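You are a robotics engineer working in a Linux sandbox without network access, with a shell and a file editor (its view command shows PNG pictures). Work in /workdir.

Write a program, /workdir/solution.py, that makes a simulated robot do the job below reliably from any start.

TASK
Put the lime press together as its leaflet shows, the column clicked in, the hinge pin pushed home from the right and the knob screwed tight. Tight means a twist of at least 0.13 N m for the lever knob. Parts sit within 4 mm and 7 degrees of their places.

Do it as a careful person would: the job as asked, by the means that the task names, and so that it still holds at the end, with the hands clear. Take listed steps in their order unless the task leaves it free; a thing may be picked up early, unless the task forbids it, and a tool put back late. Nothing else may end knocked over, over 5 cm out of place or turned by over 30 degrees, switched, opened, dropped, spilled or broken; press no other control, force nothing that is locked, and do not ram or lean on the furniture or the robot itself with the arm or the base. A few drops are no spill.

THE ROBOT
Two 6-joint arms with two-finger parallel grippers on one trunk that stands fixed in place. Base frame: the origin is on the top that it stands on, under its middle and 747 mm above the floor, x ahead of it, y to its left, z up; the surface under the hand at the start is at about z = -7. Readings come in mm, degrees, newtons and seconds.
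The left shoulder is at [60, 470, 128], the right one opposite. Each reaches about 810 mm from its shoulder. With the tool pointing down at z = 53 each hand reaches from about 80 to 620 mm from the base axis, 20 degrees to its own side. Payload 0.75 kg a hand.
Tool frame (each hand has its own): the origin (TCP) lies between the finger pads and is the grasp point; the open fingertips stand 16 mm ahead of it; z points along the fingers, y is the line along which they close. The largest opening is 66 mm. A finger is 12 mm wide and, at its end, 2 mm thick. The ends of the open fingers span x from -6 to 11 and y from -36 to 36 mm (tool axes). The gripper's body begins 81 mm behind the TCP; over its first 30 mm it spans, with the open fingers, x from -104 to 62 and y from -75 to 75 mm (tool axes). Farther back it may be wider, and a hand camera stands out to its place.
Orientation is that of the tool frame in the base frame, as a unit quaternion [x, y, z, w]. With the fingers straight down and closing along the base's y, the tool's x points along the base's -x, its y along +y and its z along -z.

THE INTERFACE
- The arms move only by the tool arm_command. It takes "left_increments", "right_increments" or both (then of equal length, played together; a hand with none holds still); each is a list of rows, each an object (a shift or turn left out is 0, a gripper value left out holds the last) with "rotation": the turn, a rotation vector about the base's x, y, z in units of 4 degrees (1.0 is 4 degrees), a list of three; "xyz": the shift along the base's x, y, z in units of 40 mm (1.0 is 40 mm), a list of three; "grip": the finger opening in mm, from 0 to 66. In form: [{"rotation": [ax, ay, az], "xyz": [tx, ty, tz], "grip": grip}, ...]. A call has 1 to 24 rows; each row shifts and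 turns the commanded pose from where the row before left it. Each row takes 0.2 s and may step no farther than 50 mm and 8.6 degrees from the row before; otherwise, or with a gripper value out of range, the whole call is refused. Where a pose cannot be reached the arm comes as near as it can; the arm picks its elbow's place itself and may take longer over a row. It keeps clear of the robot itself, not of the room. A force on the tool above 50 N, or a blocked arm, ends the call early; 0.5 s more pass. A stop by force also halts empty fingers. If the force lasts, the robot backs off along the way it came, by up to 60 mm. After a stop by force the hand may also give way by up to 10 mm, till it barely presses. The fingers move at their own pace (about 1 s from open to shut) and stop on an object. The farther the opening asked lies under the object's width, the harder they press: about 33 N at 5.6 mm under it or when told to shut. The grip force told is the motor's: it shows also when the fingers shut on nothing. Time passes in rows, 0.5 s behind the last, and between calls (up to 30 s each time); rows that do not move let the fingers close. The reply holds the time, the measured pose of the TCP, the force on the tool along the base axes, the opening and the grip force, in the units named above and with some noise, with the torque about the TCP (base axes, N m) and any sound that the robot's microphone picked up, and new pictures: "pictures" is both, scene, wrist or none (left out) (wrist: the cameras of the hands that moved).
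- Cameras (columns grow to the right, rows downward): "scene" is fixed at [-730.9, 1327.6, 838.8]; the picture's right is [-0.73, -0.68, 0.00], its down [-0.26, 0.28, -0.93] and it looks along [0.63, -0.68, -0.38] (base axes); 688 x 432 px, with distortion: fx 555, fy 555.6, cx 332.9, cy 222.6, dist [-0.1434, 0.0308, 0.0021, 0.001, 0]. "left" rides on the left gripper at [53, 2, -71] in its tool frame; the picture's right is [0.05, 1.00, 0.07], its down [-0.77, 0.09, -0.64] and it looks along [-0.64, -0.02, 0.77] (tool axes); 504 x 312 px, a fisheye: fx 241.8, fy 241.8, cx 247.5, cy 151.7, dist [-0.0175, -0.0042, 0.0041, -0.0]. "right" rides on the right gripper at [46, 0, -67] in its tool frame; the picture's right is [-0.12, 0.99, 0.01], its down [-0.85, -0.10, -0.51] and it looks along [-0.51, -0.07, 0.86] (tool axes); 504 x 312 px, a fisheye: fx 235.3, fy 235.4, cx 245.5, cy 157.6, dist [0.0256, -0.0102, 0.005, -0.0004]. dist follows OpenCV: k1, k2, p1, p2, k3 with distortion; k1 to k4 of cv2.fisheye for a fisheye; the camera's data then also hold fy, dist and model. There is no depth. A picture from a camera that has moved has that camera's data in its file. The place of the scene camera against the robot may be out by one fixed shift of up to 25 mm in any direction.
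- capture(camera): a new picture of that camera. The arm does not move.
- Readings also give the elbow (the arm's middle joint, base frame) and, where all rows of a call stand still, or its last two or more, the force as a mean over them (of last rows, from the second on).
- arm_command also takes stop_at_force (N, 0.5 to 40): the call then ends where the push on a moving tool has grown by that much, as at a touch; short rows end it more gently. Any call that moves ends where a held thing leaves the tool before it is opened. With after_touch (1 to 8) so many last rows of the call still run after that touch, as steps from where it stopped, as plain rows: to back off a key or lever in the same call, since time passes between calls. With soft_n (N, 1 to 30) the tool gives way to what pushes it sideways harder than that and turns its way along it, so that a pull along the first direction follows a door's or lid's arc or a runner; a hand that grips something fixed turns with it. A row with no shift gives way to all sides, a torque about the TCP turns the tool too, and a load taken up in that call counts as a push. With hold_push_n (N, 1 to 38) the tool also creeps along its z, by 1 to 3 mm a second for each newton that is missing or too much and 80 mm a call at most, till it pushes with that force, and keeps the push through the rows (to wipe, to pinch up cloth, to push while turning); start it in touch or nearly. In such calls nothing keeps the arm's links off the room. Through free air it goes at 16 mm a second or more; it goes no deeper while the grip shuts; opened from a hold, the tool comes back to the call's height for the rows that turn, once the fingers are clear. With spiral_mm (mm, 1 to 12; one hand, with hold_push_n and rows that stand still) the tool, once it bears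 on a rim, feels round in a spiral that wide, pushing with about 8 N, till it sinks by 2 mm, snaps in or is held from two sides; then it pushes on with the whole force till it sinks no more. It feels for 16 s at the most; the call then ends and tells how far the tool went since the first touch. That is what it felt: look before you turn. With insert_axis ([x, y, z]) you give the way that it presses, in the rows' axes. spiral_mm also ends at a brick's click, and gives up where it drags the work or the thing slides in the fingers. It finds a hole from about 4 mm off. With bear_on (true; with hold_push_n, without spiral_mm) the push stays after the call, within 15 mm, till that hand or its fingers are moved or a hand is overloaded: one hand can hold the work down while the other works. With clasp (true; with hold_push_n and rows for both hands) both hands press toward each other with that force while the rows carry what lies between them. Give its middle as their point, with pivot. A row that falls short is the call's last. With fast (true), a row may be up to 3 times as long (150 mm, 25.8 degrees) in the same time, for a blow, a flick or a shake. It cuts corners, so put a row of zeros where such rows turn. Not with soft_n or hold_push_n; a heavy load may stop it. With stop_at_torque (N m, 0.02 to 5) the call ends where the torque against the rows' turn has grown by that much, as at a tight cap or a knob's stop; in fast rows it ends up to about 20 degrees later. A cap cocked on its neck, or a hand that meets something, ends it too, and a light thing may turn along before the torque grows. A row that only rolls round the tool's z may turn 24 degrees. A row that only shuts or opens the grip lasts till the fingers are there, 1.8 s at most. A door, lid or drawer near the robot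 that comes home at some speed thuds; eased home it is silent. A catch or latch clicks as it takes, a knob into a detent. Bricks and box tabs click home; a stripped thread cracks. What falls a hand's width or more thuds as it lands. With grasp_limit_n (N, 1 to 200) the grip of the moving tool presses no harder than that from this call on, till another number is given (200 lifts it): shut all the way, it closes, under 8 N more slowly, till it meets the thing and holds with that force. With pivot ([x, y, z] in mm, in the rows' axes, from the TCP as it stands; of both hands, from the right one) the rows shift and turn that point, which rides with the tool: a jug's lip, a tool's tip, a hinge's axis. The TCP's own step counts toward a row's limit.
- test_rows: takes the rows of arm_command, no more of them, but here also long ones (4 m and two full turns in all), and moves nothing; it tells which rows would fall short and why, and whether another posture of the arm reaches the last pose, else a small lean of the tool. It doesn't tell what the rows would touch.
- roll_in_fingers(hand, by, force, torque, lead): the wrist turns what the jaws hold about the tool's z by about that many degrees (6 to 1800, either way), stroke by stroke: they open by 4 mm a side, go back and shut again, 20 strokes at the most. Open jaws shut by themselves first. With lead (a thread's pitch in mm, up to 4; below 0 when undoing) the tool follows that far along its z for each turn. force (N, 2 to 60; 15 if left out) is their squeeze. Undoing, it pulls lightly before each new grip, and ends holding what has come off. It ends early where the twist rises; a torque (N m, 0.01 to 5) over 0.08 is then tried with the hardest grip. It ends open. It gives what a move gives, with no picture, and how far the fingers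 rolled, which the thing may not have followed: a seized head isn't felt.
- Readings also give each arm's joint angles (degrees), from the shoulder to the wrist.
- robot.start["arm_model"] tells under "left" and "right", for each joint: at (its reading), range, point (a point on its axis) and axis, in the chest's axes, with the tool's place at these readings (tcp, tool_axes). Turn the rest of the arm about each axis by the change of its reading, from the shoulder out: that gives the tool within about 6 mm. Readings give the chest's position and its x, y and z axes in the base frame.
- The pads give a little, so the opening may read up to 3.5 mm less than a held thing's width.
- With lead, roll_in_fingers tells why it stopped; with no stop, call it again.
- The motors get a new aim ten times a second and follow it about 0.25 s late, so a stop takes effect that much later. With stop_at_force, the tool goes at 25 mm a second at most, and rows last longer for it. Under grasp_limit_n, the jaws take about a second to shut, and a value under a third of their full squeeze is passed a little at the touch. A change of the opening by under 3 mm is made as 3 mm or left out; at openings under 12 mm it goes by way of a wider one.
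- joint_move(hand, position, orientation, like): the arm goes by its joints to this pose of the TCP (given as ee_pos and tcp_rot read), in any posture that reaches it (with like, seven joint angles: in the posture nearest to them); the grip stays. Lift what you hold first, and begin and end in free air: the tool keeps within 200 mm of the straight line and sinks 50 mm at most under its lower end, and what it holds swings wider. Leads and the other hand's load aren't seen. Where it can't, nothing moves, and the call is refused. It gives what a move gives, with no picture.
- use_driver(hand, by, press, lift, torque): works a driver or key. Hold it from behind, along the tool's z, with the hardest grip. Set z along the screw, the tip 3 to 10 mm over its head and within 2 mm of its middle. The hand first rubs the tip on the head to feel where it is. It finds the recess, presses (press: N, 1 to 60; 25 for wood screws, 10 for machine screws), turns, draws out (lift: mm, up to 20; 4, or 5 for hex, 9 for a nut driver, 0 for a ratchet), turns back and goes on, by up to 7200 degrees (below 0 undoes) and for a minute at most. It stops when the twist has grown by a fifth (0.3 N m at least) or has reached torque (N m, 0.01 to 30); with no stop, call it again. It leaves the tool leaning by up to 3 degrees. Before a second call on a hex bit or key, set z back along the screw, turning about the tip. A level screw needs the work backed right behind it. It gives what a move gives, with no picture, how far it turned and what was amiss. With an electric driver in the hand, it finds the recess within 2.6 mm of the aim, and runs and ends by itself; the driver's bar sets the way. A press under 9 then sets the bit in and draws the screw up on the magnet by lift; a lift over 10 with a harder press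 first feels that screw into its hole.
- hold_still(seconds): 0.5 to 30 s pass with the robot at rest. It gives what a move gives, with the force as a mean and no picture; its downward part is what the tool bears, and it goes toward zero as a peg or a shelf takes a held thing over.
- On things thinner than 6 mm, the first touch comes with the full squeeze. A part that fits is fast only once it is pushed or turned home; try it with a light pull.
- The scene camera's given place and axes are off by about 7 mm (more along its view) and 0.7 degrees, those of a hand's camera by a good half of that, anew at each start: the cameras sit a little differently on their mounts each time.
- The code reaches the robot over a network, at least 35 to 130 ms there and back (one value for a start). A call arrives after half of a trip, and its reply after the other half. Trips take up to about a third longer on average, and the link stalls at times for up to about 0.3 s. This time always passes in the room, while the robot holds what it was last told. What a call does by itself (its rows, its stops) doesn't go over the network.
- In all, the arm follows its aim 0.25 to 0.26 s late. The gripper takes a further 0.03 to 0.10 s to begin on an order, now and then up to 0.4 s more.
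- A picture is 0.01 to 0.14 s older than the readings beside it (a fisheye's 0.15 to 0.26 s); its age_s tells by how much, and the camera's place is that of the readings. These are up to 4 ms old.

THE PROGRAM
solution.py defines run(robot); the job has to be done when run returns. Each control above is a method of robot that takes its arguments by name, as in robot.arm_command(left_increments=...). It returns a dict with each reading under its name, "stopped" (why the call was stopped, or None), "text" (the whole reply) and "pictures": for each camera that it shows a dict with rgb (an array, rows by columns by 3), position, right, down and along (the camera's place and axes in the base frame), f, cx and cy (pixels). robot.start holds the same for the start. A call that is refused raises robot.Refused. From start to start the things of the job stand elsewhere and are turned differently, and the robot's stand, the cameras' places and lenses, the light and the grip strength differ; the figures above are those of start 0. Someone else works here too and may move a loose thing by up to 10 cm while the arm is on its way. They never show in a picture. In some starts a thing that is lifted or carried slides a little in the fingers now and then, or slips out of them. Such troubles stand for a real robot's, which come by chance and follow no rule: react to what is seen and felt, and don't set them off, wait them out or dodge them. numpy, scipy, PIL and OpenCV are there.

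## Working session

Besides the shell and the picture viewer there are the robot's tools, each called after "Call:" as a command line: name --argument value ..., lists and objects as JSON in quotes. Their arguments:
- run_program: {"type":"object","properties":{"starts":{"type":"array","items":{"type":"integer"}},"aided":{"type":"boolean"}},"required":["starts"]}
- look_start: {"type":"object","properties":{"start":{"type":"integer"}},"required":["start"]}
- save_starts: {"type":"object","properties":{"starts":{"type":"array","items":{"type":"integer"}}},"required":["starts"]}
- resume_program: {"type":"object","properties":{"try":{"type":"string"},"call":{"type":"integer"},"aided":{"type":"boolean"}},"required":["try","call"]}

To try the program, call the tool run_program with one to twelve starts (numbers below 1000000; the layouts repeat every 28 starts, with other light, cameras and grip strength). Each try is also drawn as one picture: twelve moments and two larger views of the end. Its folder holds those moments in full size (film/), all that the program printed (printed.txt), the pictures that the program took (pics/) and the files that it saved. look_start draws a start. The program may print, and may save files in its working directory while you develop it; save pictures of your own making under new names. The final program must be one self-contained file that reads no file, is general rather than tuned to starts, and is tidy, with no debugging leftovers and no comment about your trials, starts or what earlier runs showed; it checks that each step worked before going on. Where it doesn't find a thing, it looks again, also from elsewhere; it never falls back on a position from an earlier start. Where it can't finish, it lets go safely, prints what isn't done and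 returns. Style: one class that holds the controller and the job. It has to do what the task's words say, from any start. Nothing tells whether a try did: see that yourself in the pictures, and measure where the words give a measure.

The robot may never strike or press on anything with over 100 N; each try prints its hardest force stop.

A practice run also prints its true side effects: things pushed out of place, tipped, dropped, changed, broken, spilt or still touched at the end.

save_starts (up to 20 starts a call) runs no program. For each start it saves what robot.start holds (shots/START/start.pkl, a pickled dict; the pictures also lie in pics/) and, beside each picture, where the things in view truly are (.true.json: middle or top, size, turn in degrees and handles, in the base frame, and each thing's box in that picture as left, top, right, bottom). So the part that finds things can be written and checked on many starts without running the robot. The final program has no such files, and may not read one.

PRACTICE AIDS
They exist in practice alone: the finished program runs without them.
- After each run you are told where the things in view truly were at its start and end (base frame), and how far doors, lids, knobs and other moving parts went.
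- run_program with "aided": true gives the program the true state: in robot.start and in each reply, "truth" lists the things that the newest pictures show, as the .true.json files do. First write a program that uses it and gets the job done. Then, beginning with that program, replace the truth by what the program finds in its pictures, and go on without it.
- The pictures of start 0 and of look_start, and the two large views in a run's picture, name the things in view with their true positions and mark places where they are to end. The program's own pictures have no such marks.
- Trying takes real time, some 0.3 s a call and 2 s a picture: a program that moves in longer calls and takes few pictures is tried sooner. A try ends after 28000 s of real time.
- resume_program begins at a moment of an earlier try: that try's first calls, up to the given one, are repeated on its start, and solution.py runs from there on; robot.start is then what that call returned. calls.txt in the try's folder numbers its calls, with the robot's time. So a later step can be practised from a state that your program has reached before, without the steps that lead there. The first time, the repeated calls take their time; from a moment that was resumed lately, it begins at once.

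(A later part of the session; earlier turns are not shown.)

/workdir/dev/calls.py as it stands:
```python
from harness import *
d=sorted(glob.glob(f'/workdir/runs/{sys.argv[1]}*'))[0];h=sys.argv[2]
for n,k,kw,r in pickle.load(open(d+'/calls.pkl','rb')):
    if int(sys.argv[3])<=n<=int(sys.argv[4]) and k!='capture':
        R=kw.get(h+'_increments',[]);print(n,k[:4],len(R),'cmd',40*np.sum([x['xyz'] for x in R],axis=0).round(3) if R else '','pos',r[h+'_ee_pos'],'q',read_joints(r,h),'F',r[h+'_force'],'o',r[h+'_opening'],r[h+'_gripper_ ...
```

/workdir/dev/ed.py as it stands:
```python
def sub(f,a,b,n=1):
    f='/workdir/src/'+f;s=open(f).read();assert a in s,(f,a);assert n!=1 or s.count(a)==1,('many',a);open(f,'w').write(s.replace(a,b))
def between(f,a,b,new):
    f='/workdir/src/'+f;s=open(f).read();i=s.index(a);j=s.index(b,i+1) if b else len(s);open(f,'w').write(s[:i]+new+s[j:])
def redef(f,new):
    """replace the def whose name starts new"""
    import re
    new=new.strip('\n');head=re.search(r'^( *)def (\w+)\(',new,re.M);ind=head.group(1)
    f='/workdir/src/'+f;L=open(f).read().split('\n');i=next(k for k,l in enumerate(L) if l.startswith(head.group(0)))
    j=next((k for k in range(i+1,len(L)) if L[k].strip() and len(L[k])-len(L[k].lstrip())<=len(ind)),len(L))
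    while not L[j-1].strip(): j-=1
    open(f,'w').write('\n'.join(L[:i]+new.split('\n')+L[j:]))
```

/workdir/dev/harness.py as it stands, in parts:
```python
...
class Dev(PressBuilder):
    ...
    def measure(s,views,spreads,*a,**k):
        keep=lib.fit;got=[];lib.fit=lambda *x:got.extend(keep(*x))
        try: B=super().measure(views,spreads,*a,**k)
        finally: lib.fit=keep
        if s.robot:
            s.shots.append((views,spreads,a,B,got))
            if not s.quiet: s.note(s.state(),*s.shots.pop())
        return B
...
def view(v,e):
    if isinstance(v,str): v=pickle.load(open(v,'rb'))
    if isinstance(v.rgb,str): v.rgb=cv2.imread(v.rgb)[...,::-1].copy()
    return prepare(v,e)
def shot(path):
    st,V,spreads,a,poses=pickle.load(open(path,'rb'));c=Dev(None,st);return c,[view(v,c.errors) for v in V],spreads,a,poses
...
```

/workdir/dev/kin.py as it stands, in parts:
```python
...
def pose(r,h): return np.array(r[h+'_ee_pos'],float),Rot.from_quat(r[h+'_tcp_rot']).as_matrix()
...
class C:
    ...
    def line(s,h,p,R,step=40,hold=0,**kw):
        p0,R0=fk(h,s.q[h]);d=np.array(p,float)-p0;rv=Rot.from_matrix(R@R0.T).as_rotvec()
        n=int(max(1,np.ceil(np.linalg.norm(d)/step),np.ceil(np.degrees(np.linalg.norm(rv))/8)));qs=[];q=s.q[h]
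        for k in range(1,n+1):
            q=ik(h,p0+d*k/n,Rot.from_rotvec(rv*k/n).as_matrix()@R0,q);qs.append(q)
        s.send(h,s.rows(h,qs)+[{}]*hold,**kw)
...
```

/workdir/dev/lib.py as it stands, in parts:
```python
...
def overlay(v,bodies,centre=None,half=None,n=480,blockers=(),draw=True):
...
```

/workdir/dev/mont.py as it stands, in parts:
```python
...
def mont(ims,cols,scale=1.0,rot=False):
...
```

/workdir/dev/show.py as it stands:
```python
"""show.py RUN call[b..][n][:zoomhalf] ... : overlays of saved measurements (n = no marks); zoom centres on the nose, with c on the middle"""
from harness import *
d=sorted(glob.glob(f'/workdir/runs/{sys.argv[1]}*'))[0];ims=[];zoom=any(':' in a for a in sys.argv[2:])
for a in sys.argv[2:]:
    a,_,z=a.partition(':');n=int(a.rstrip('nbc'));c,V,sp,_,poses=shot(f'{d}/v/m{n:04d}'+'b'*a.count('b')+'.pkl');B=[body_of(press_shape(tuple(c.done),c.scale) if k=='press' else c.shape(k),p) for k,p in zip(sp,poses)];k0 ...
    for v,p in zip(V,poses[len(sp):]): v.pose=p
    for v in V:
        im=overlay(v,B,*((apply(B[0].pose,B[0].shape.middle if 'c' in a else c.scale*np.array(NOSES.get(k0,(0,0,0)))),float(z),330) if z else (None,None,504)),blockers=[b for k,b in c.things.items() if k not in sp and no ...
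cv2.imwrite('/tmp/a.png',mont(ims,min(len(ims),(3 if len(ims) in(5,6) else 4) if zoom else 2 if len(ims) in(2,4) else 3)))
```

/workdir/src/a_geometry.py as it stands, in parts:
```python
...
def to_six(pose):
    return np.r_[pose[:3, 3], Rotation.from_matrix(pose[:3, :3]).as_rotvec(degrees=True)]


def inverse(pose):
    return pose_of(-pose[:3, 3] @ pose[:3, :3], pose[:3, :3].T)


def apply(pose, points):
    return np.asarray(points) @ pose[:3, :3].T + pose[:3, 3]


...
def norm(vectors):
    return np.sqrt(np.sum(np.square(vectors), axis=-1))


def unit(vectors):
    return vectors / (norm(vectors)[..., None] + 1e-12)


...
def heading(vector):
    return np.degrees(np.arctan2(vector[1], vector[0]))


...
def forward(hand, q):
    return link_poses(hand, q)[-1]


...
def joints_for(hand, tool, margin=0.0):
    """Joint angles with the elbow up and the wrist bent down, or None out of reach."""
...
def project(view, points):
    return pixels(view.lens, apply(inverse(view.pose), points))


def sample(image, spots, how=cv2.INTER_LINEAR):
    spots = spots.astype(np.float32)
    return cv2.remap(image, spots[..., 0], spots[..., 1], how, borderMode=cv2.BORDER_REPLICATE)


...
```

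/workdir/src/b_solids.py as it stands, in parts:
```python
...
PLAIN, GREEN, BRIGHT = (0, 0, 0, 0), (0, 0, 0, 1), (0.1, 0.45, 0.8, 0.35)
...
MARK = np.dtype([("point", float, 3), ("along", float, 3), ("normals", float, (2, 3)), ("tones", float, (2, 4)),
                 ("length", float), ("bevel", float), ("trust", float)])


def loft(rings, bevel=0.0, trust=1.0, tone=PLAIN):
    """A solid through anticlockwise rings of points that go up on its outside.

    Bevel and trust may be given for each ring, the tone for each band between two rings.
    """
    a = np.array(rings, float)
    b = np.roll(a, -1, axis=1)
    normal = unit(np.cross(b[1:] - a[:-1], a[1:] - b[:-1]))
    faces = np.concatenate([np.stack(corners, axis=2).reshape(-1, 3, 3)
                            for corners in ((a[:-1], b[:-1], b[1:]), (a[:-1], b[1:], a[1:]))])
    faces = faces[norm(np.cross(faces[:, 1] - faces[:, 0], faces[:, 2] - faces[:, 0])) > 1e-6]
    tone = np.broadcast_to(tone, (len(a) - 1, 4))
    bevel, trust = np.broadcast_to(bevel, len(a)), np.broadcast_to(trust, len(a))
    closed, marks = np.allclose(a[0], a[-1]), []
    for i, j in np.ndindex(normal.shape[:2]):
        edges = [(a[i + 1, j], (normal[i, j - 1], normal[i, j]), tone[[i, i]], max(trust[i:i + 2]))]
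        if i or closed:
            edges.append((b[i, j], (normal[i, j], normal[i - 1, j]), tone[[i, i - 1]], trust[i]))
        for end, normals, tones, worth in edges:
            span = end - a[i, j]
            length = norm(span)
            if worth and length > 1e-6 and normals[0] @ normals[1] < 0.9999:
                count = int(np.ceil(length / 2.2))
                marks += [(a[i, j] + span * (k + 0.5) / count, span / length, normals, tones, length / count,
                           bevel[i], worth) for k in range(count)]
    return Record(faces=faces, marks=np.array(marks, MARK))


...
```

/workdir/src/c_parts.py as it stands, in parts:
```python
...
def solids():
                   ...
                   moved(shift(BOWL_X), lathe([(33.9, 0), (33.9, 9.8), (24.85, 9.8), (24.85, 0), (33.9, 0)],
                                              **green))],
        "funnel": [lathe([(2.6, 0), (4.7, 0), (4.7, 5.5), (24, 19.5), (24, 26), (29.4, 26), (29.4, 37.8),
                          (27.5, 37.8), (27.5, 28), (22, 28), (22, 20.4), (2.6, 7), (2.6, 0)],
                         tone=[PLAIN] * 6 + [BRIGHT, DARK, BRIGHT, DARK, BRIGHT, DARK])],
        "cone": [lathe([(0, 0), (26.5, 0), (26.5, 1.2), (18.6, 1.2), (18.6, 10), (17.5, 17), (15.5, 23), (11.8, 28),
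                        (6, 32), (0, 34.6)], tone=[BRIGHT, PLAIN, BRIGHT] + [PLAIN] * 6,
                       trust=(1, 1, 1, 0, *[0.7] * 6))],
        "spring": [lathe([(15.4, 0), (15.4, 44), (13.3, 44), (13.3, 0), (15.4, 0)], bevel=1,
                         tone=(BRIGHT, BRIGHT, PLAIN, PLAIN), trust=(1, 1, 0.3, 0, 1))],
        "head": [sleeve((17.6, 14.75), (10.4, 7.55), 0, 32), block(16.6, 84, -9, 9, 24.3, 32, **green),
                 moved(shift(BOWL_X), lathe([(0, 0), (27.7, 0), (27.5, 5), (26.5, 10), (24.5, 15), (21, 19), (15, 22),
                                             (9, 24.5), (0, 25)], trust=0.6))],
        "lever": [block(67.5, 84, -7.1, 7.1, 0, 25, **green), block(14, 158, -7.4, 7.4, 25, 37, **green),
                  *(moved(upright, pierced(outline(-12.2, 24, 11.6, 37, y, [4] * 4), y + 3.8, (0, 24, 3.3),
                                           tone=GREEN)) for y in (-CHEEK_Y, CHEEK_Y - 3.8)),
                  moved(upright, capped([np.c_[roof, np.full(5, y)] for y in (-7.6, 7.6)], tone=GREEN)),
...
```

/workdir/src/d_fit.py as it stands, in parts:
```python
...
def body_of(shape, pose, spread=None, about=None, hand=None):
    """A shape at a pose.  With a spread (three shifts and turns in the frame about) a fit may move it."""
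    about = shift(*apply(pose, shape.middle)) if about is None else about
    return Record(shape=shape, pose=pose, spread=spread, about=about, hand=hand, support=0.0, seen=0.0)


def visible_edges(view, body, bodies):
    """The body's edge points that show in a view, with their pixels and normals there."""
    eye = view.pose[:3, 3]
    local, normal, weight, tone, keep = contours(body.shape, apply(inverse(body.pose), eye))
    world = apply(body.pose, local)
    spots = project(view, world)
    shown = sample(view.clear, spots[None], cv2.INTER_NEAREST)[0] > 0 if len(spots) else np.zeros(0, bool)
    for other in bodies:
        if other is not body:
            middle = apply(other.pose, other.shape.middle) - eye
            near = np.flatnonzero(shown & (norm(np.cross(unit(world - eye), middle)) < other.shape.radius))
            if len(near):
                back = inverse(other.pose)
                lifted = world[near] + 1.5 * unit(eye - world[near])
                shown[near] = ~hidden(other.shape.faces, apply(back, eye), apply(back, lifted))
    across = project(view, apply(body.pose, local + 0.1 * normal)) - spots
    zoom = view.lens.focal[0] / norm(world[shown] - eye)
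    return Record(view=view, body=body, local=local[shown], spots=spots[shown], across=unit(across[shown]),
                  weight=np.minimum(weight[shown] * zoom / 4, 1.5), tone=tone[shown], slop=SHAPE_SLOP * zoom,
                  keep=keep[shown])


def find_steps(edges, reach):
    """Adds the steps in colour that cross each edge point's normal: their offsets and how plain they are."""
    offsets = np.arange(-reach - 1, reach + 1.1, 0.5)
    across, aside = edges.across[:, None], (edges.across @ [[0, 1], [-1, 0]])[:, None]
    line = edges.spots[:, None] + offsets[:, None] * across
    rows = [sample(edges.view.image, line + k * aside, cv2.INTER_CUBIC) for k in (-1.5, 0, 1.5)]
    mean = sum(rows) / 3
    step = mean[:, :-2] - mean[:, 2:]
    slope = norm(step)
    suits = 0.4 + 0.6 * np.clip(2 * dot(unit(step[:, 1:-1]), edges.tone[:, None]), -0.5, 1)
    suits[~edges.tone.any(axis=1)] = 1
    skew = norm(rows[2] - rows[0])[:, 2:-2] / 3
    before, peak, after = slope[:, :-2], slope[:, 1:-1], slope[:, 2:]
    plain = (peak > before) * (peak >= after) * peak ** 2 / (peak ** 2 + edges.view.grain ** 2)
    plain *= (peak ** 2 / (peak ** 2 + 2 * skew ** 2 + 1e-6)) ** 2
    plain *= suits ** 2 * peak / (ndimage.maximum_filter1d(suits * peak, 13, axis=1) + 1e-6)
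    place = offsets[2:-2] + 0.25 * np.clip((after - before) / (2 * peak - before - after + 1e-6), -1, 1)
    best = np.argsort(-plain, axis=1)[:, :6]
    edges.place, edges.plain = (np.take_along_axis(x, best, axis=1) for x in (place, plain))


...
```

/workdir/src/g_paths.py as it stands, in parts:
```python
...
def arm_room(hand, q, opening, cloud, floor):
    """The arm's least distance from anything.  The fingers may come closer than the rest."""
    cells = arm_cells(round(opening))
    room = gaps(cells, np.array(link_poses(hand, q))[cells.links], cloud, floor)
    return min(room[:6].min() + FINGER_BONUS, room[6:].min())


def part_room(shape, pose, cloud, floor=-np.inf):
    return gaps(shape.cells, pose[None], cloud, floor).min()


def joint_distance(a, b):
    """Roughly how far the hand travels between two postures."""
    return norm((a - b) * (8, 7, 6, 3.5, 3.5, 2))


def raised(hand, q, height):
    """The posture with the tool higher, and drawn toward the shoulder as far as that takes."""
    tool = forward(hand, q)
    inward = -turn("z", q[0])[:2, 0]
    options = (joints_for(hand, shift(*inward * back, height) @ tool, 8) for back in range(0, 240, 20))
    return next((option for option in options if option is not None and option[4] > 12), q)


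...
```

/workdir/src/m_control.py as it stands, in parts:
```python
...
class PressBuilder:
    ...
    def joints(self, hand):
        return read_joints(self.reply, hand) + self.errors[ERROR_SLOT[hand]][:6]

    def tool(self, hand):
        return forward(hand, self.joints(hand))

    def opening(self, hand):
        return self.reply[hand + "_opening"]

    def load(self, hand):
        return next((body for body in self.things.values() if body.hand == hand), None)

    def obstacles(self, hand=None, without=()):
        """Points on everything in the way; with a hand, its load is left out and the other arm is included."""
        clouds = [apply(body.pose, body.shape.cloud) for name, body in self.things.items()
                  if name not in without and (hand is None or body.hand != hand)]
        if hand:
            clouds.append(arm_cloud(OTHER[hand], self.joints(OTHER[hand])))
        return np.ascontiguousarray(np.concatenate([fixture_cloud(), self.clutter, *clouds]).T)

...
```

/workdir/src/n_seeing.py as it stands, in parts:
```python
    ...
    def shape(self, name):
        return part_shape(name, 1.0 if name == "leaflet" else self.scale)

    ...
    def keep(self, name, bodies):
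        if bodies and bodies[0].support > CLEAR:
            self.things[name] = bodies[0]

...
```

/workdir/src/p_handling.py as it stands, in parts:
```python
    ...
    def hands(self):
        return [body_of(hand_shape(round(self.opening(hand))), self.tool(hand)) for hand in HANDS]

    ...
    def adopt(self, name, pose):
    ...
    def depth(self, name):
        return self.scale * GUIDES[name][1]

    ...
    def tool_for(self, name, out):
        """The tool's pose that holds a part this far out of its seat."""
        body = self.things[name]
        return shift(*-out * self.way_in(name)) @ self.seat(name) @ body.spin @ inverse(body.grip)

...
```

```bash
cd /workdir/dev && python show.py 040_start9 671 671n && cp /tmp/a.png /tmp/b.png && python - <<'E'
from harness import *
d='/workdir/runs/040_start9'
import glob
for f in ['state_survey','state_pin_666','state_stock_700']:
    c=Dev(None,d+f'/{f}.pkl');b=c.things['pin'];print(f,b.pose[:3,3],heading(b.pose[:2,0]),b.support,apply(b.pose,b.shape.middle),c.truth.get('pin',{}).get('centre'),c.truth.get('pin',{}).get('yaw'))
for n,k,kw,r in pickle.load(open(d+'/calls.pkl','rb')):
    for t in r.get('truth') or []:
        if t['name']=='hinge pin' and n<720: print(n,t['centre'],t['yaw'],end='; ')
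E
```

```text
state_survey [375.6  172.14  10.28] 62.72171048986619 0.6218657939142029 [380.83 180.12  19.36] [374.0, 181.0, 20.0] -117.0
state_pin_666 [375.6  172.14  10.28] 62.72171048986619 0.6218657939142029 [380.83 180.12  19.36] [321.0, 388.0, 9.0] -173.0
state_stock_700 [335.63  39.13   0.08] 114.47365438100337 0.6218657939142029 [330.99  49.1    7.34] [321.0, 388.0, 9.0] -173.0
5 [374.0, 181.0, 20.0] -117.0; 8 [374.0, 181.0, 20.0] -117.0; 11 [374.0, 181.0, 20.0] -117.0; 14 [374.0, 181.0, 20.0] -117.0; 17 [374.0, 181.0, 20.0] -117.0; 20 [374.0, 181.0, 20.0] -117.0; 23 [374.0, 181.0, 20.0] -117.0; 26 [374.0, 181.0, 20.0] -117.0; 29 [374.0, 181.0, 20.0] -117.0; 32 [374.0, 181.0, 20.0] -117.0; 35 [374.0, 181.0, 20.0] -117.0; 38 [374.0, 181.0, 20.0] -117.0; 41 [374.0, 181.0, 20.0] -117.0; 44 [374.0, 181.0, 20.0] -117.0; 47 [374.0, 181.0, 20.0] -117.0; 50 [374.0, 181.0, 20.0] -117.0; 54 [374.0, 181.0, 20.0] -117.0; 58 [374.0, 181.0, 20.0] -117.0; 67 [374.0, 181.0, 20.0] -117.0; 70 [374.0, 181.0, 20.0] -117.0; 83 [374.0, 181.0, 20.0] -117.0; 86 [374.0, 181.0, 20.0] -117.0; 117 [374.0, 181.0, 20.0] -117.0; 121 [374.0, 181.0, 20.0] -117.0; 131 [321.0, 388.0, 9.0] -173.0; 134 [321.0, 388.0, 9.0] -173.0; 137 [321.0, 388.0, 9.0] -173.0; 139 [321.0, 388.0, 9.0] -173.0; 145 [321.0, 388.0, 9.0] -173.0; 147 [321.0, 388.0, 9.0] -173.0; 151 [321.0, 388.0, 9.0] -173.0; 191 [321.0, 388.0, 9.0] -173.0; 200 [321.0, 388.0, 9.0] -173.0; 204 [321.0, 388.0, 9.0] -173.0; 207 [321.0, 388.0, 9.0] -173.0; 209 [321.0, 388.0, 9.0] -173.0; 214 [321.0, 388.0, 9.0] -173.0; 216 [321.0, 388.0, 9.0] -173.0; 220 [321.0, 388.0, 9.0] -173.0; 235 [321.0, 388.0, 9.0] -173.0; 237 [321.0, 388.0, 9.0] -173.0; 242 [321.0, 388.0, 9.0] -173.0; 251 [321.0, 388.0, 9.0] -173.0; 255 [321.0, 388.0, 9.0] -173.0; 258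 [321.0, 388.0, 9.0] -173.0; 260 [321.0, 388.0, 9.0] -173.0; 265 [321.0, 388.0, 9.0] -173.0; 267 [321.0, 388.0, 9.0] -173.0; 270 [321.0, 388.0, 9.0] -173.0; 318 [321.0, 388.0, 9.0] -173.0; 320 [321.0, 388.0, 9.0] -173.0; 324 [321.0, 388.0, 9.0] -173.0; 333 [321.0, 388.0, 9.0] -173.0; 336 [321.0, 388.0, 9.0] -173.0; 339 [321.0, 388.0, 9.0] -173.0; 341 [321.0, 388.0, 9.0] -173.0; 346 [321.0, 388.0, 9.0] -173.0; 348 [321.0, 388.0, 9.0] -173.0; 351 [321.0, 388.0, 9.0] -173.0; 371 [321.0, 388.0, 9.0] -173.0; 373 [321.0, 388.0, 9.0] -173.0; 377 [321.0, 388.0, 9.0] -173.0; 387 [321.0, 388.0, 9.0] -173.0; 390 [321.0, 388.0, 9.0] -173.0; 393 [321.0, 388.0, 9.0] -173.0; 395 [321.0, 388.0, 9.0] -173.0; 400 [321.0, 388.0, 9.0] -173.0; 402 [321.0, 388.0, 9.0] -173.0; 405 [321.0, 388.0, 9.0] -173.0; 426 [321.0, 388.0, 9.0] -173.0; 428 [321.0, 388.0, 9.0] -173.0; 432 [321.0, 388.0, 9.0] -173.0; 441 [321.0, 388.0, 9.0] -173.0; 444 [321.0, 388.0, 9.0] -173.0; 447 [321.0, 388.0, 9.0] -173.0; 449 [321.0, 388.0, 9.0] -173.0; 454 [321.0, 388.0, 9.0] -173.0; 456 [321.0, 388.0, 9.0] -173.0; 459 [321.0, 388.0, 9.0] -173.0; 482 [321.0, 388.0, 9.0] -173.0; 484 [321.0, 388.0, 9.0] -173.0; 496 [321.0, 388.0, 9.0] -173.0; 498 [321.0, 388.0, 9.0] -173.0; 529 [321.0, 388.0, 9.0] -173.0; 531 [321.0, 388.0, 9.0] -173.0; 535 [321.0, 388.0, 9.0] -173.0; 544 [321.0, 388.0, 9.0] -173.0; 547 [321.0, 388.0, 9.0] -173.0; 550 [321.0, 388.0, 9.0] -173.0; 552 [321.0, 388.0, 9.0] -173.0; 557 [321.0, 388.0, 9.0] -173.0; 559 [321.0, 388.0, 9.0] -173.0; 562 [321.0, 388.0, 9.0] -173.0; 600 [321.0, 388.0, 9.0] -173.0; 602 [321.0, 388.0, 9.0] -173.0; 606 [321.0, 388.0, 9.0] -173.0; 616 [321.0, 388.0, 9.0] -173.0; 620 [321.0, 388.0, 9.0] -173.0; 623 [321.0, 388.0, 9.0] -173.0; 625 [321.0, 388.0, 9.0] -173.0; 631 [321.0,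 388.0, 9.0] -173.0; 633 [321.0, 388.0, 9.0] -173.0; 636 [321.0, 388.0, 9.0] -173.0; 664 [321.0, 388.0, 9.0] -173.0; 666 [321.0, 388.0, 9.0] -173.0; 671 [321.0, 388.0, 9.0] -173.0; 678 [321.0, 388.0, 9.0] -173.0; 681 [321.0, 388.0, 9.0] -173.0; 684 [321.0, 388.0, 9.0] -173.0; 688 [321.0, 388.0, 9.0] -173.0; 691 [321.0, 388.0, 9.0] -173.0; 694 [321.0, 388.0, 9.0] -173.0; 697 [321.0, 388.0, 9.0] -173.0; 700 [321.0, 388.0, 9.0] -173.0; 707 [321.0, 388.0, 9.0] -173.0; 710 [321.0, 388.0, 9.0] -173.0; 713 [321.0, 388.0, 9.0] -173.0; 716 [321.0, 388.0, 9.0] -173.0; 719 [321.0, 388.0, 9.0] -173.0; 
```

View /tmp/b.png

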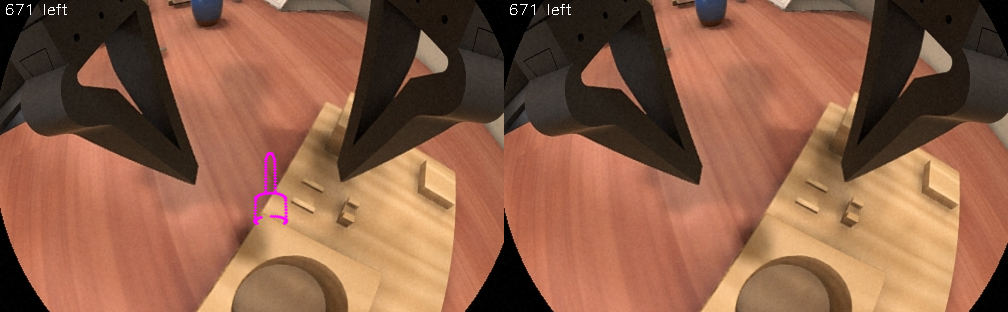

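```bash
cd /workdir/dev && python show.py 040_start9 432cn:36 441cn:36 459cn:36 441c:36 484cn:36
```

```text
(no output)
```

View /tmp/a.png

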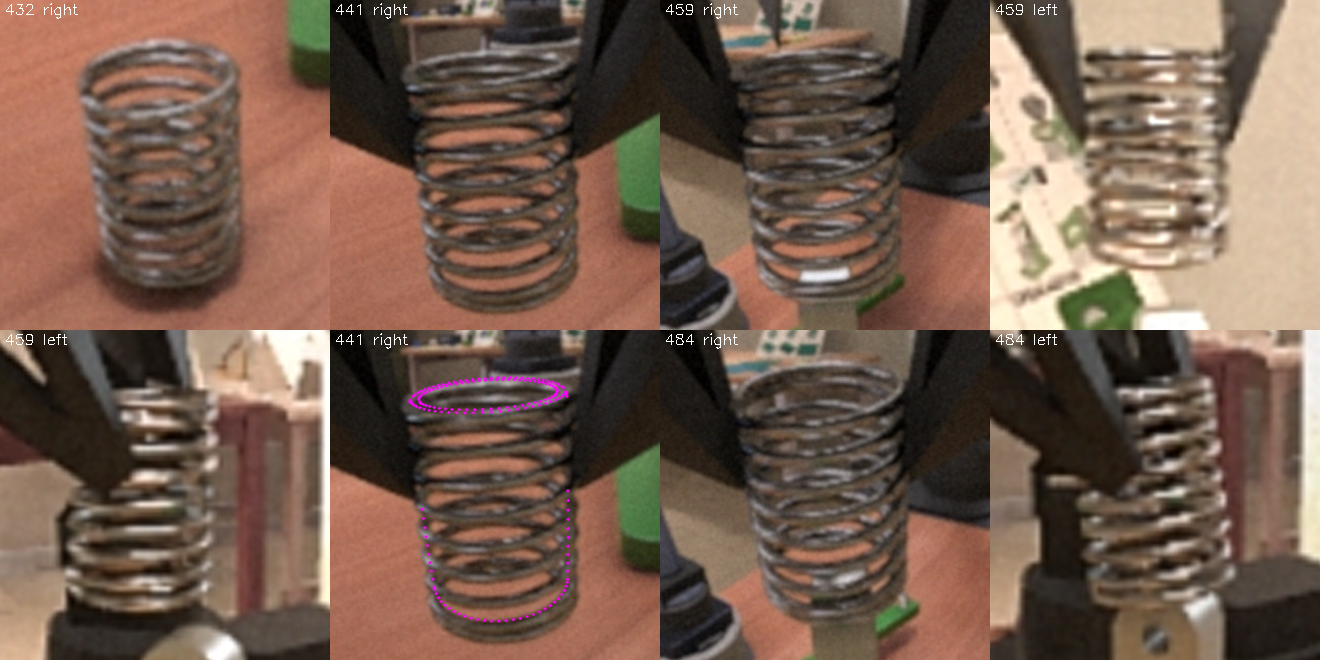

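```bash
cd /workdir/dev && grep -l . ../runs/0[34]*/log.txt | xargs grep -E " m[0-9]*(NO)? spring" | sed 's/.*runs\///;s/\/log.txt:/ /' | awk '{printf "%s:%s ",$1,$2} END{print ""}' | sed 's/_start/_/g'
cat > t14.py <<'E'
from harness import *
def ribbed(view, body):
    middle = apply(body.pose, body.shape.middle)
    pitch = np.diff(project(view, np.array([middle, middle + 5.5 * body.pose[:3, 2]])), axis=0)[0]
    def bar(length):
        end = np.round(pitch * length / 2).astype(int)
        return cv2.line(np.zeros(2 * np.abs(end[::-1]) + 1, np.uint8), (np.abs(end) - end).tolist(), (np.abs(end) + end).tolist(), 1)
    image = np.sqrt(view.image[..., :3] + 10)
    slope = norm(sum(cv2.Sobel(image, -1, 1 - k, k) * float(unit(pitch)[k]) for k in (0, 1)))
    block = cv2.morphologyEx(cv2.morphologyEx(slope, cv2.MORPH_CLOSE, bar(1.1)), cv2.MORPH_OPEN, bar(2.5))
    return block,norm(pitch)
ims=[]
for run,n in (('040_start9',432),('040_start9',459),('040_start9',484),('040_start9',531)):
    c,V,sp,_,poses=shot(f'/workdir/runs/{run}/v/m{n:04d}'+('b' if n==531 else '')+'.pkl');b=body_of(c.shape('spring'),poses[0])
    for v in V:
        blk,p=ribbed(v,b);mid=apply(b.pose,b.shape.middle)
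        a=overlay(v,[b],mid,40,165,draw=False);w=Record(**{**vars(v),'rgb':np.dstack([np.clip(np.sqrt(blk)*45,0,255).astype(np.uint8)]*3)})
        o=overlay(w,[b],mid,40,165,draw=False);cv2.putText(o,f'{p:.1f}',(4,14),0,.5,(255,255,0));ims.append(np.vstack([a,o]))
cv2.imwrite('/tmp/a.png',mont(ims,8))
E
python t14.py
```

```text
040_11:660 040_11:670 040_11:674 040_11:689 040_11:689 040_11:708 040_11:708 040_11:720 040_11:720 040_11:751 040_11:761 040_11:785 040_11:795 040_11:870 040_11:880 040_11:883 040_11:897 040_11:911 040_6:658 040_6:675 040_6:696 040_6:712 040_6:734 040_6:744 040_6:765 040_6:775 040_6:850 040_6:860 040_6:882 040_9:432 040_9:441 040_9:444 040_9:459 040_9:459 040_9:484 040_9:484 040_9:498 040_9:498 040_9:531 
```

View /tmp/a.png

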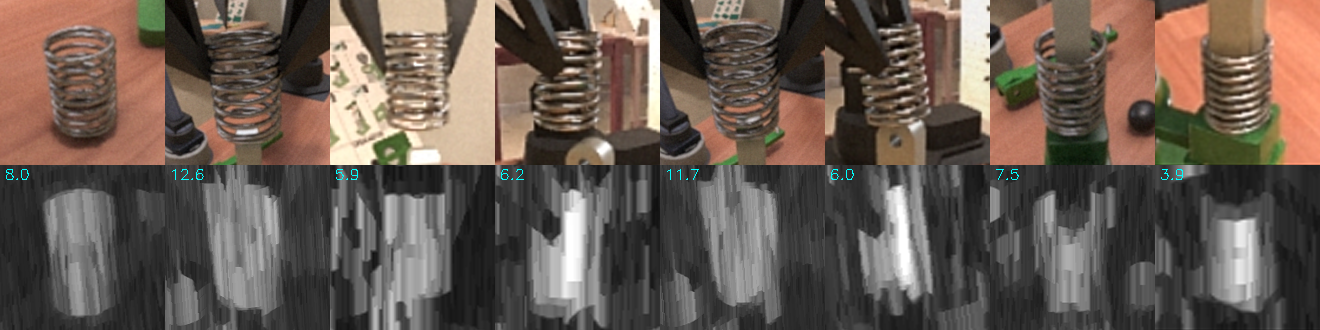

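```bash
cd /workdir/dev && cp -r ../src /workdir/src_040 && python - <<'E'
from ed import *
sub('b_solids.py','("length", float), ("bevel", float), ("trust", float)])','("length", float), ("bevel", float), ("trust", float), ("pitch", float)])')
sub('b_solids.py','def loft(rings, bevel=0.0, trust=1.0, tone=PLAIN):','def loft(rings, bevel=0.0, trust=1.0, tone=PLAIN, pitch=0.0):')
sub('b_solids.py','''the tone for each band between two rings.
''','''the tone for each band between two rings.  A solid with a pitch
    stands for a coil of wire round the z axis.
''')
sub('b_solids.py','bevel[i], worth) for k','bevel[i], worth, pitch) for k')
sub('c_parts.py','(15.4, 0)], bevel=1,','(15.4, 0)], bevel=1, pitch=5.5,')
sub('d_fit.py','''    zoom = view.lens.focal[0] / norm(world[shown] - eye)
''','''    coil = project(view, apply(body.pose, local + body.shape.marks["pitch"][keep, None] * UP)) - spots
    coil *= (np.sign(dot(coil, across)) * (norm(coil) > 4))[:, None]
    zoom = view.lens.focal[0] / norm(world[shown] - eye)
''')
sub('d_fit.py','keep=keep[shown])','coil=coil[shown], keep=keep[shown])')
sub('d_fit.py','''    mean = sum(rows) / 3
''','''    if edges.coil.any():
        # The outline of a coil is where the picture turns from even to ribbed.
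        ribs = np.ptp([sample(edges.view.image, line + k * edges.coil[:, None]) for k in np.linspace(0, 1, 8)], axis=0)
        ribs = 40 * np.log(norm(ribs) + edges.view.grain)[..., None] * edges.tone[:, None]
        rows = np.where(edges.coil.any(axis=1)[:, None, None], ribs, rows)
    mean = sum(rows) / 3
''')
E
grep -n "grain" ../src/e_calibrate.py
cat > t14.py <<'E'
from harness import *
ims=[]
for run,ns in (('040_start9',(432,441,444,459,484,498)),('040_start11',(660,670,674,689,708))):
    g=None
    for n in ns:
        c,V,sp,a,poses=shot(f'/workdir/runs/{run}/v/m{n:04d}.pkl');b=c.things['spring']
        if b.hand:
            if g is None: g=b.grip.copy()
            c.adopt('spring',c.tool(b.hand)@g)
        p0=b.pose;B=c.measure(V,sp,(6,3,1.5));r=B[0]
        print(run,n,len(V),f's{r.support:.2f}/{r.seen:.0f}',to_six(inverse(p0)@r.pose).round(1))
        if n in(432,441,459,660,670,689,708):
            for v in c.shots and [] or V: ims.append(overlay(v,[r],apply(r.pose,r.shape.middle),36,220,blockers=c.hands()))
cv2.imwrite('/tmp/a.png',mont(ims,6))
E
python t14.py
```

```text
22:    view.grain = 1.5 + 2 * np.percentile(steps[view.clear[::2, ::2] > 0], 35)
29:    return Record(**{**vars(views[0]), "image": image, "grain": 12.0,
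040_start9 432 1 s0.66/80 [-0.4  0.2 -0.5  0.5 -0.6  0.1]
040_start9 441 1 s0.64/90 [-2.1 -1.3  0.7 -0.2  0.4 -0.2]
040_start9 444 1 s0.48/91 [-1.9 -1.5 -1.1 -0.3  0.1 -0.2]
040_start9 459 3 s0.51/176 [-0.9 -1.2 -0.9 -0.2  3.6 -0.2]
040_start9 484 2 s0.52/126 [ 5.1 -1.4 -1.1 -0.3 -7.6 -0.2]
040_start9 498 2 s0.47/120 [ 4.3 -1.1  0.6 -0.2 -2.8 -0.2]
040_start11 660 1 s0.60/80 [ 0.7 -0.8 -0.4 -0.1 -1.4  0.3]
040_start11 670 1 s0.59/87 [1.3 0.7 0.2 0.1 0.2 0. ]
040_start11 674 1 s0.60/88 [ 1.4  1.   0.7  0.  -3.6  0. ]
040_start11 689 3 s0.55/178 [ 0.4  0.8  0.7  0.2 -3.   0. ]
040_start11 708 2 s0.58/130 [ 1.2  0.7  0.5  0.1 -3.6  0. ]
```

View /tmp/a.png

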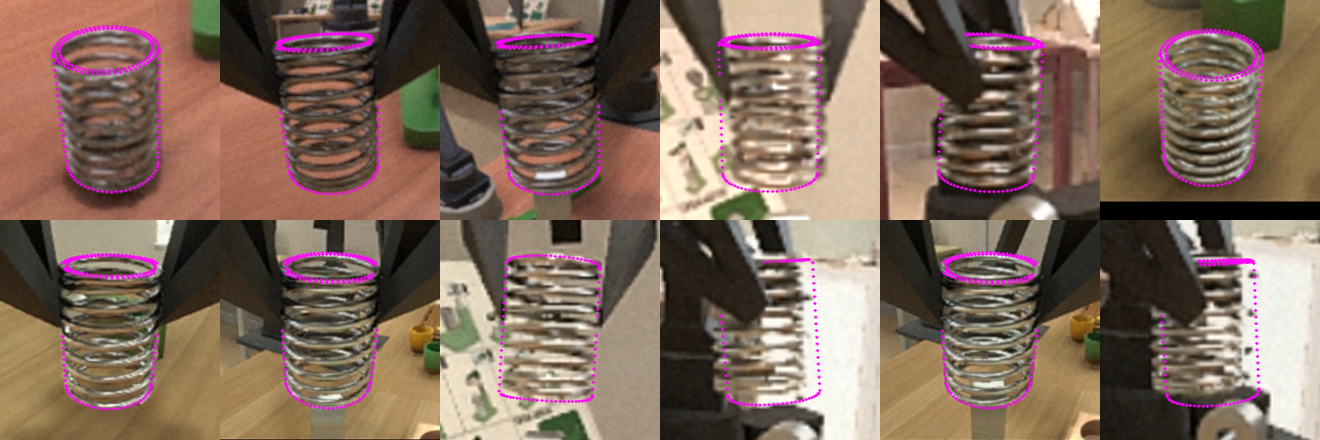

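```bash
cd /workdir/dev && python - <<'E'
from ed import *
sub('b_solids.py','''    Bevel and trust may be given for each ring, the tone for each band between two rings.  A solid with a pitch
    stands for a coil of wire round the z axis.
''','''    Bevel, trust and pitch may be given for each ring, the tone for each band between two rings.  Edges with a
    pitch stand for the outline of a coil of wire round the z axis.
''')
sub('b_solids.py','bevel, trust = np.broadcast_to(bevel, len(a)), np.broadcast_to(trust, len(a))','bevel, trust, pitch = (np.broadcast_to(value, len(a)) for value in (bevel, trust, pitch))')
sub('b_solids.py','worth, pitch) for k','worth, pitch[i]) for k')
sub('c_parts.py','pitch=5.5,','pitch=(5.5, 5.5, 0, 0, 0),')
sub('d_fit.py','(norm(coil) > 4))','(norm(coil) > 4) * tone.any(axis=1))')
E
python t14.py; ./lg 040_start6 90 135 | cut -c1-150; ./lg 040_start6 470 505 | cut -c1-150;  python calls.py 040_start6 right 100 120 | cut -c1-190
```

```text
040_start9 432 1 s0.72/80 [-0.   0.1 -0.7  0.4 -1.3  0.1]
040_start9 441 1 s0.70/90 [-1.6 -1.4  0.5 -0.2 -0.6 -0.2]
040_start9 444 1 s0.54/91 [-2.9 -1.5 -0.7 -0.3  2.6 -0.2]
040_start9 459 3 s0.59/175 [-0.3 -1.2 -1.1 -0.2  2.5 -0.2]
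040_start9 484 2 s0.57/126 [ 4.7 -1.4 -0.9 -0.4 -6.4 -0.2]
040_start9 498 2 s0.47/121 [ 2.6 -1.4  1.3 -0.3 -1.1 -0.2]
040_start11 660 1 s0.66/80 [ 0.9 -0.9 -0.6 -0.3 -0.7  0.3]
040_start11 670 1 s0.68/86 [1.4 0.8 0.2 0.1 0.2 0. ]
040_start11 674 1 s0.69/88 [ 1.5  1.   0.5  0.1 -3.8  0. ]
040_start11 689 3 s0.59/183 [ 0.4  0.7  0.4  0.1 -2.1  0. ]
040_start11 708 2 s0.62/130 [ 1.6  0.7  0.4  0.1 -3.9  0. ]
93 adv .1 n4 [0 .3 -.1] r0.2 F [1 1 3]
94 grip 41.8 32.8
120 !! Trying again, as the base doesn't slide.
134 m1 press s0.67/439 [2.6 -1 2.1 -.6 0 -.1]
site [275.69 21.8] -74.53 [] 6 20.0
134 # grasp base right c0.4 [-1 0 66 -179 0 16]
480 adv 4.4 n54 [1.2 -1.2 -4.3] r0.7 F [-8 -11 16]
488 m1 press s0.69/174 [-2.3 1.4 -.3 .1 -.2 -.8]
488 m1 holder s0.61/237 [.5 .1 -.6 1.2 .2 .1]
488 ## fitted holder [0 0 0]
488 # grasp funnel left c4.7 [2 -28 47 0 175 0]
492 m1 funnel s0.63/222 [1.9 -.7 -.6 .3 0 1.1]
498 adv -1.8 n5 [.5 .4 1.8] r0.0 F [4 -3 2]
499 grip 1.4 32.5
502 m1 funnel s0.60/175 [-.8 -1.2 .9 .2 -.8 0]
502 !! Trying again, as the left arm has no free path.
100 arm_ 1 cmd [-1.6   5.76  0.48] pos [397.9, -63.8, 56.0] q [ 49.79  39.22  63.69   1.24  77.07 -54.79] F [-7.2, -13.4, 1.5] o 42.2 33.2 
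101 arm_ 2 cmd [-0.84  5.88  0.52] pos [397.9, -58.0, 55.9] q [ 50.22  40.2   61.94   1.15  77.73 -57.35] F [-6.4, -14.6, 0.2] o 42.2 32.9 
102 arm_ 2 cmd [-0.12  5.92  0.52] pos [396.7, -50.3, 55.5] q [ 50.85  41.4   59.84   1.11  78.53 -60.77] F [-6.2, -12.2, -0.9] o 42.2 33.1 
103 arm_ 2 cmd [-0.84  5.16  0.6 ] pos [395.2, -43.9, 55.2] q [ 51.37  42.31  58.23   1.21  79.1  -64.59] F [-6.0, -11.3, -1.8] o 42.2 32.7 
104 arm_ 2 cmd [-1.24  4.72  0.64] pos [392.1, -37.5, 55.0] q [ 51.92  43.04  56.92   1.54  79.62 -68.78] F [-3.8, -9.2, -2.6] o 42.2 33.2 
105 arm_ 2 cmd [0.96 2.36 1.12] pos [389.4, -33.1, 55.3] q [ 52.29  43.65  55.77   1.93  80.31 -72.15] F [-7.0, -12.1, -4.9] o 42.2 33.1 
106 arm_ 2 cmd [-1.88  5.56  0.88] pos [388.1, -28.6, 55.2] q [ 52.74  44.55  54.1    1.79  81.2  -75.7 ] F [-7.5, -12.3, -4.1] o 42.2 33.3 
107 arm_ 1 cmd [-3.24  5.    0.52] pos [385.8, -24.6, 55.0] q [ 53.05  45.    53.31   2.11  81.49 -78.66] F [-7.5, -11.3, -4.7] o 42.2 32.4 
108 arm_ 1 cmd [-3.08  4.8   0.76] pos [384.3, -20.4, 55.2] q [ 53.58  45.9   51.6    1.72  82.52 -80.49] F [-7.1, -12.2, -5.7] o 42.2 33.0 
109 arm_ 1 cmd [-4.56  4.04  0.4 ] pos [381.5, -17.9, 55.1] q [ 53.94  45.97  51.49   1.77  82.5  -81.83] F [-1.1, -6.9, -4.9] o 42.2 32.6 
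110 arm_ 1 cmd [-4.52  4.    0.52] pos [377.9, -14.2, 54.9] q [ 54.49  46.3   50.91   1.74  82.8  -83.68] F [-4.9, -11.4, -6.9] o 42.2 33.1 
111 arm_ 1 cmd [-4.6   3.88  0.88] pos [376.2, -12.1, 54.9] q [ 54.79  46.58  50.39   1.63  83.1  -84.36] F [-4.2, -12.6, -4.6] o 42.2 32.8 
112 arm_ 1 cmd [-4.16  3.08  1.44] pos [375.7, -11.4, 54.9] q [ 54.91  46.6   50.34   1.54  83.03 -84.47] F [5.5, -2.0, 0.2] o 41.8 33.4 
113 arm_ 1 cmd [-3.4   2.88  9.12] pos [365.5, -4.0, 55.1] q [ 56.21  46.61  50.29   1.53  83.   -85.7 ] F [-5.3, -11.3, -15.5] o 41.8 33.0 
114 arm_ 1 cmd [ 6.16 -5.    3.76] pos [359.5, -0.3, 55.2] q [ 56.83  46.59  50.31   1.82  83.   -85.59] F [4.5, 6.0, -9.7] o 41.8 33.2 
115 arm_ 1 cmd [ 4.8  -3.64 -0.04] pos [360.0, -0.5, 55.3] q [ 56.7   46.61  50.25   2.03  83.02 -85.39] F [4.8, 7.7, -9.3] o 41.8 32.8 
116 arm_ 1 cmd [ 4.92 -3.68  0.04] pos [360.5, -0.5, 55.4] q [ 56.6   46.62  50.22   2.2   83.01 -85.38] F [6.6, 12.6, -3.2] o 41.8 33.0 
117 arm_ 1 cmd [ 5.16 -3.56  0.4 ] pos [367.6, -5.7, 55.6] q [ 55.62  46.6   50.23   2.4   83.13 -82.49] F [-0.6, 3.7, -10.4] o 41.8 32.4 
118 arm_ 1 cmd [ 3.96 -3.    0.88] pos [367.6, -5.6, 55.6] q [ 55.62  46.61  50.22   2.4   83.13 -82.49] F [5.7, 12.3, -5.3] o 41.8 32.6 
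119 arm_ 1 cmd [ 3.64 -2.84  0.76] pos [367.6, -5.7, 55.7] q [ 55.58  46.34  50.71   2.51  82.7  -82.61] F [7.6, 19.8, -5.4] o 41.8 33.3 
120 arm_ 1 cmd [ 4.72 -1.4   1.96] pos [373.3, -10.1, 56.8] q [ 54.82  46.28  50.62   2.58  82.94 -85.71] F [-5.9, -3.6, -8.2] o 42.2 32.6 
```

```bash
cd /workdir/dev && python - <<'E'
from harness import *
c=Dev(None,'/workdir/runs/040_start6/state_funnel_taken_502.pkl');h='left';b=c.things['funnel']
goal=joints_for(h,c.tool_for('funnel',c.depth('funnel')+22));cloud=c.obstacles(h);s=c.joints(h)
def rooms(q): return arm_room(h,q,c.opening(h),cloud,c.table),part_room(b.shape,forward(h,q)@b.grip,cloud,c.table)
print(s,goal,c.tool(h)[:3,3],forward(h,goal)[:3,3],c.things['base'].pose[:3,3],heading(c.things['base'].pose[:2,0]))
for e in (s,goal):
    for H in (0,10,20,40,70,100,170,250):
        q=raised(h,e,H);print(H,forward(h,q)[:3,3].round(),np.round(rooms(q)),round(joint_distance(q,e)),end=' | ')
    print()
E
./lg 040_start6 502 560 | cut -c1-150; ./lg 040_start6 640 700 | cut -c1-150
```

```text
[-34.25  45.97  47.39  -1.27  83.35  10.04] [-68.93  48.42  26.94   0.96  99.94  -6.21] [527.05 146.63  76.74] [268.23 -61.24 159.34] [277.79  24.31  -4.28] -77.48926253253255
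0 [527. 147.  77.] [34. -1.] 0 | 10 [527. 147.  87.] [40.  8.] 12 | 20 [527. 147.  97.] [40. 18.] 25 | 40 [527. 147. 117.] [31. 38.] 55 | 70 [511. 158. 147.] [40. 40.] 54 | 100 [511. 158. 177.] [40. 40.] 90 | 170 [477. 180. 247.] [40. 40.] 134 | 250 [428. 214. 327.] [40. 40.] 203 | 
0 [261. -43. 159.] [14.  6.] 122 | 10 [261. -43. 169.] [18. 12.] 104 | 20 [261. -43. 179.] [20. 12.] 84 | 40 [254. -24. 199.] [24. -8.] 142 | 70 [254. -24. 229.] [36. -8.] 82 | 100 [247.  -5. 259.] [38. -3.] 112 | 170 [225.  51. 329.] [40. 40.] 193 | 250 [268. -61. 159.] [20. 22.] 0 | 
502 m1 funnel s0.60/175 [-.8 -1.2 .9 .2 -.8 0]
502 !! Trying again, as the left arm has no free path.
506 m1 funnel s0.61/173 [.1 .1 .4 0 .5 0]
510 adv -1.9 n4 [-.4 -1.9 2] r0.7 F [-1 6 0]
514 adv 7.3 n4 [.3 -.3 -7.3] r0.4 F [1 -8 4]
520 m1 funnel s0.65/221 [2.9 .9 .8 .4 .7 .3]
530 m1 press s0.64/802 [1.6 1.6 -.2 .1 .2 -.6]
530 m1 funnel s0.71/22 [-.3 -1.4 -.7 -.2 .1 -.1]
549 # grasp funnel right c1.8 [2 -28 47 0 175 0]
553 m1 funnel s0.66/214 [-.2 -.2 -.7 -.6 -.3 0]
558 adv -.8 n4 [.6 2.1 1] r0.4 F [-1 -5 1]
559 grip .3 33.0
641 adv .3 n8 [1.2 -.4 -.3] r0.4 F [-2 -4 -1]
641 adv -9.3 n0 [1.1 -.4 9.3] r0.4 F [-2 -4 -1]
646 adv 5.6 n5 [-.2 .4 -5.6] r0.3 F [1 1 8]
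654 m1 press s0.61/746 [.1 .1 .3 -.1 -.1 .2]
654 m4 cone s0.58/70 [.6 0 .4 .1 .6 .1]
654 ## fitted cone [0 0 0]
654 # grasp spring right c1.4 [-3 0 41 0 150 0]
658 m2 spring s0.59/67 [.7 -2.6 -2.8 -1.7 -.7 .1]
661 adv 55.9 n2 [-.5 -34 -44.9] r5.1 F [3 3 0]
665 !! Trying again, as the fingers have missed the spring.
675 m1 press s0.61/856 [1.3 .5 1.1 0 .2 -.3]
675 m13NO spring s0.37/103 [17.1 464.5 221.7 1.9 -2.7 6.3]
693 # grasp spring right c1.4 [-3 0 41 0 150 0]
696 m2 spring s0.55/25 [.4 1.8 -.3 1.7 -1.1 .2]
698 adv 43.0 n1 [52.8 -31 -72.5] r67.6 F [3 1 1]
```

```bash
cd /workdir/dev && ./sm 040 60 | cut -c1-700; ./lg 040_start11 | grep -n -m1 -B14 "click in" | cut -c1-120
```

```text
040_start1: scale 0.9 table -1.5 bas60 hol71 hea65 lea70 rac66 col68 lev|site [197.3 31.3] -55.7 ['head'] 11 20.0|192 HEARD snap|259 !! the column doesn't click in.|386 !! no hand can move the column.|414 !! no hand can move the column.|511 !! the column doesn't click in.|676 !! Giving up, as the base is nowhere to be seen. Not fit|== end call 676 t 942.9 cpu 83|
040_start11: scale 1.0 table -3.0 bas73 hol69 hea63 lea71 rac69 col67 lev|site [305.5 -6.0] -59.9 [] 12 17.8|238 !! the column doesn't click in.|364 HEARD snap|col[0. 0. 0.]|cup[0. 0. 0.]|481 STOPr it sank|hol[0. 0. 0.]|fun[0. 0. 0.]|con[0. 0. 0.]|716 STOPr it sank|751 !! the spring doesn't show in its place.|785 !! the spring isn't where it was.|881 HEARD thud|888 !! the press isn't where it was.|911 !! Giving up, as the spring hasn't stayed where it was p|== end call 912 t 1143.1 cpu 95|
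040_start12: scale 0.9 table -3.3 bas43 hol67 hea60 lea75 rac65 col67 lev|site [300.8 -57.1] -73.3 [] 12 14.9|57 !! the base isn't where it was.|site [297.1 -57.6] -73.2 [] 18 15.9|207 HEARD snap|col[0. 0. 0.]|cup[0. 0. 0.]|321 !! the holder doesn't show in its place.|403 !! no hand can move the holder.|432 !! no hand can move the holder.|461 !! no hand can move the holder.|490 !! no hand can move the holder.|519 !! Giving up, as no hand can move the holder. Not fitted|== end call 521 t 857.6 cpu 115|
040_start14: scale 1.0 table -6.3 bas54 hol71 hea66 lea70 rac69 col71 lev|site [374.2 -5.5] -93.8 [] 1 13.1|110 HEARD snap|179 !! the column doesn't click in.|185 STOPl the arm was blocked|185 !! Giving up, as the left arm was stopped: stopped in ro|189 HEARD pop|204 !! The left hand isn't clear, as the column hasn't staye|== end call 204 t 280.9 cpu 57|
040_start6: scale 1.0 table -4.9 bas73 hol70 hea66 lea80 rac66 col65 lev|site [281. 38.2] -74.9 ['knob'] 11 23.3|120 !! the base doesn't slide.|site [275.6 21.8 ] -74.5 [] 6 20.0|263 HEARD snap|col[0. 0. 0.]|cup[0. 0. 0.]|379 STOPr it sank|402 !! the holder is off its seat.|hol[0. 0. 0.]|502 !! the left arm has no free path.|fun[0. 0. 0.]|con[0. 0. 0.]|665 !! the fingers have missed the spring.|702 !! the fingers have missed the spring.|734 !! the spring isn't where it was.|765 !! the spring isn't where it was.|850 !! the spring isn't where it was.|891 !! Giving up, as the fingers have missed the spring. Not|== end call 892 t 1202.6 cpu 102|
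040_start9: scale 1.0 table -1.2 bas59 hol70 hea63 lea79 rac66 col69 lev|site [253.0 -72.1] -65.3 ['knob'] 6 19.5|182 HEARD snap|col[0. 0. 0.]|cup[0. 0. 0.]|hol[0. 0. 0.]|fun[0. 0. 0.]|con[0. 0. 0.]|494 STOPr it sank|spr[0. 0. 0.]|hea[0. 0. 0.]|lev[0. 0. 0.]|671 !! the pin isn't where it was.|700 !! no hand can move the pin.|783 !! no hand can move the pin.|813 !! no hand can move the pin.|895 !! no hand can move the pin.|925 !! Giving up, as no hand can move the pin. Not fitted: p|== end call 927 t 1247.1 cpu 117|
12-127 m1 column s0.73/140 [-3.6 -.7 0 -.4 0 0]
13-130 m1 column s0.78/139 [-2.2 .1 -1.7 .1 .8 -.1]
14-135 m1 press s0.75/236 [.3 -1.2 .8 -.1 0 -.2]
15-137 adv .2 n1 [-.6 -1.7 -.2] r0.4 F [0 -2 1]
16-145 m column s0.76/382 [1.6 -.4 -1.1 -.1 -1.1 .3] press s0.70/414 [.2 0 -.1 0 0 .1]
17-145 m column s0.75/382 [-.2 0 -.4 0 0 0] base s0.70/414 [-.1 .1 .1 -.1 0 0]
18-158 adv -.1 n13 [-.2 .1 .2] r0.3 F [0 -1 2]
19-160 adv .9 n2 [.4 .1 -.9] r0.3 F [1 0 2]
20-168 adv 8.4 n8 [-.1 1 -8.3] r0.6 F [-1 3 10]
21-171 adv 8.3 n3 [-.3 1.9 -8.2] r1.1 F [-1 2 13]
22-172 adv 8.2 n1 [-.3 1.9 -8.1] r1.3 F [-3 4 16]
23-185 adv 34.1 n13 [-.2 1.7 -33.8] r2.2 F [-3 4 32]
24-210 adv 34.1 n23 [-.5 .8 -33.9] r2.2 F [-2 4 24]
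25-236 adv 33.8 n24 [-1 1 -33.5] r2.3 F [0 -1 26]
26:238 !! Trying again, as the column doesn't click in.
```

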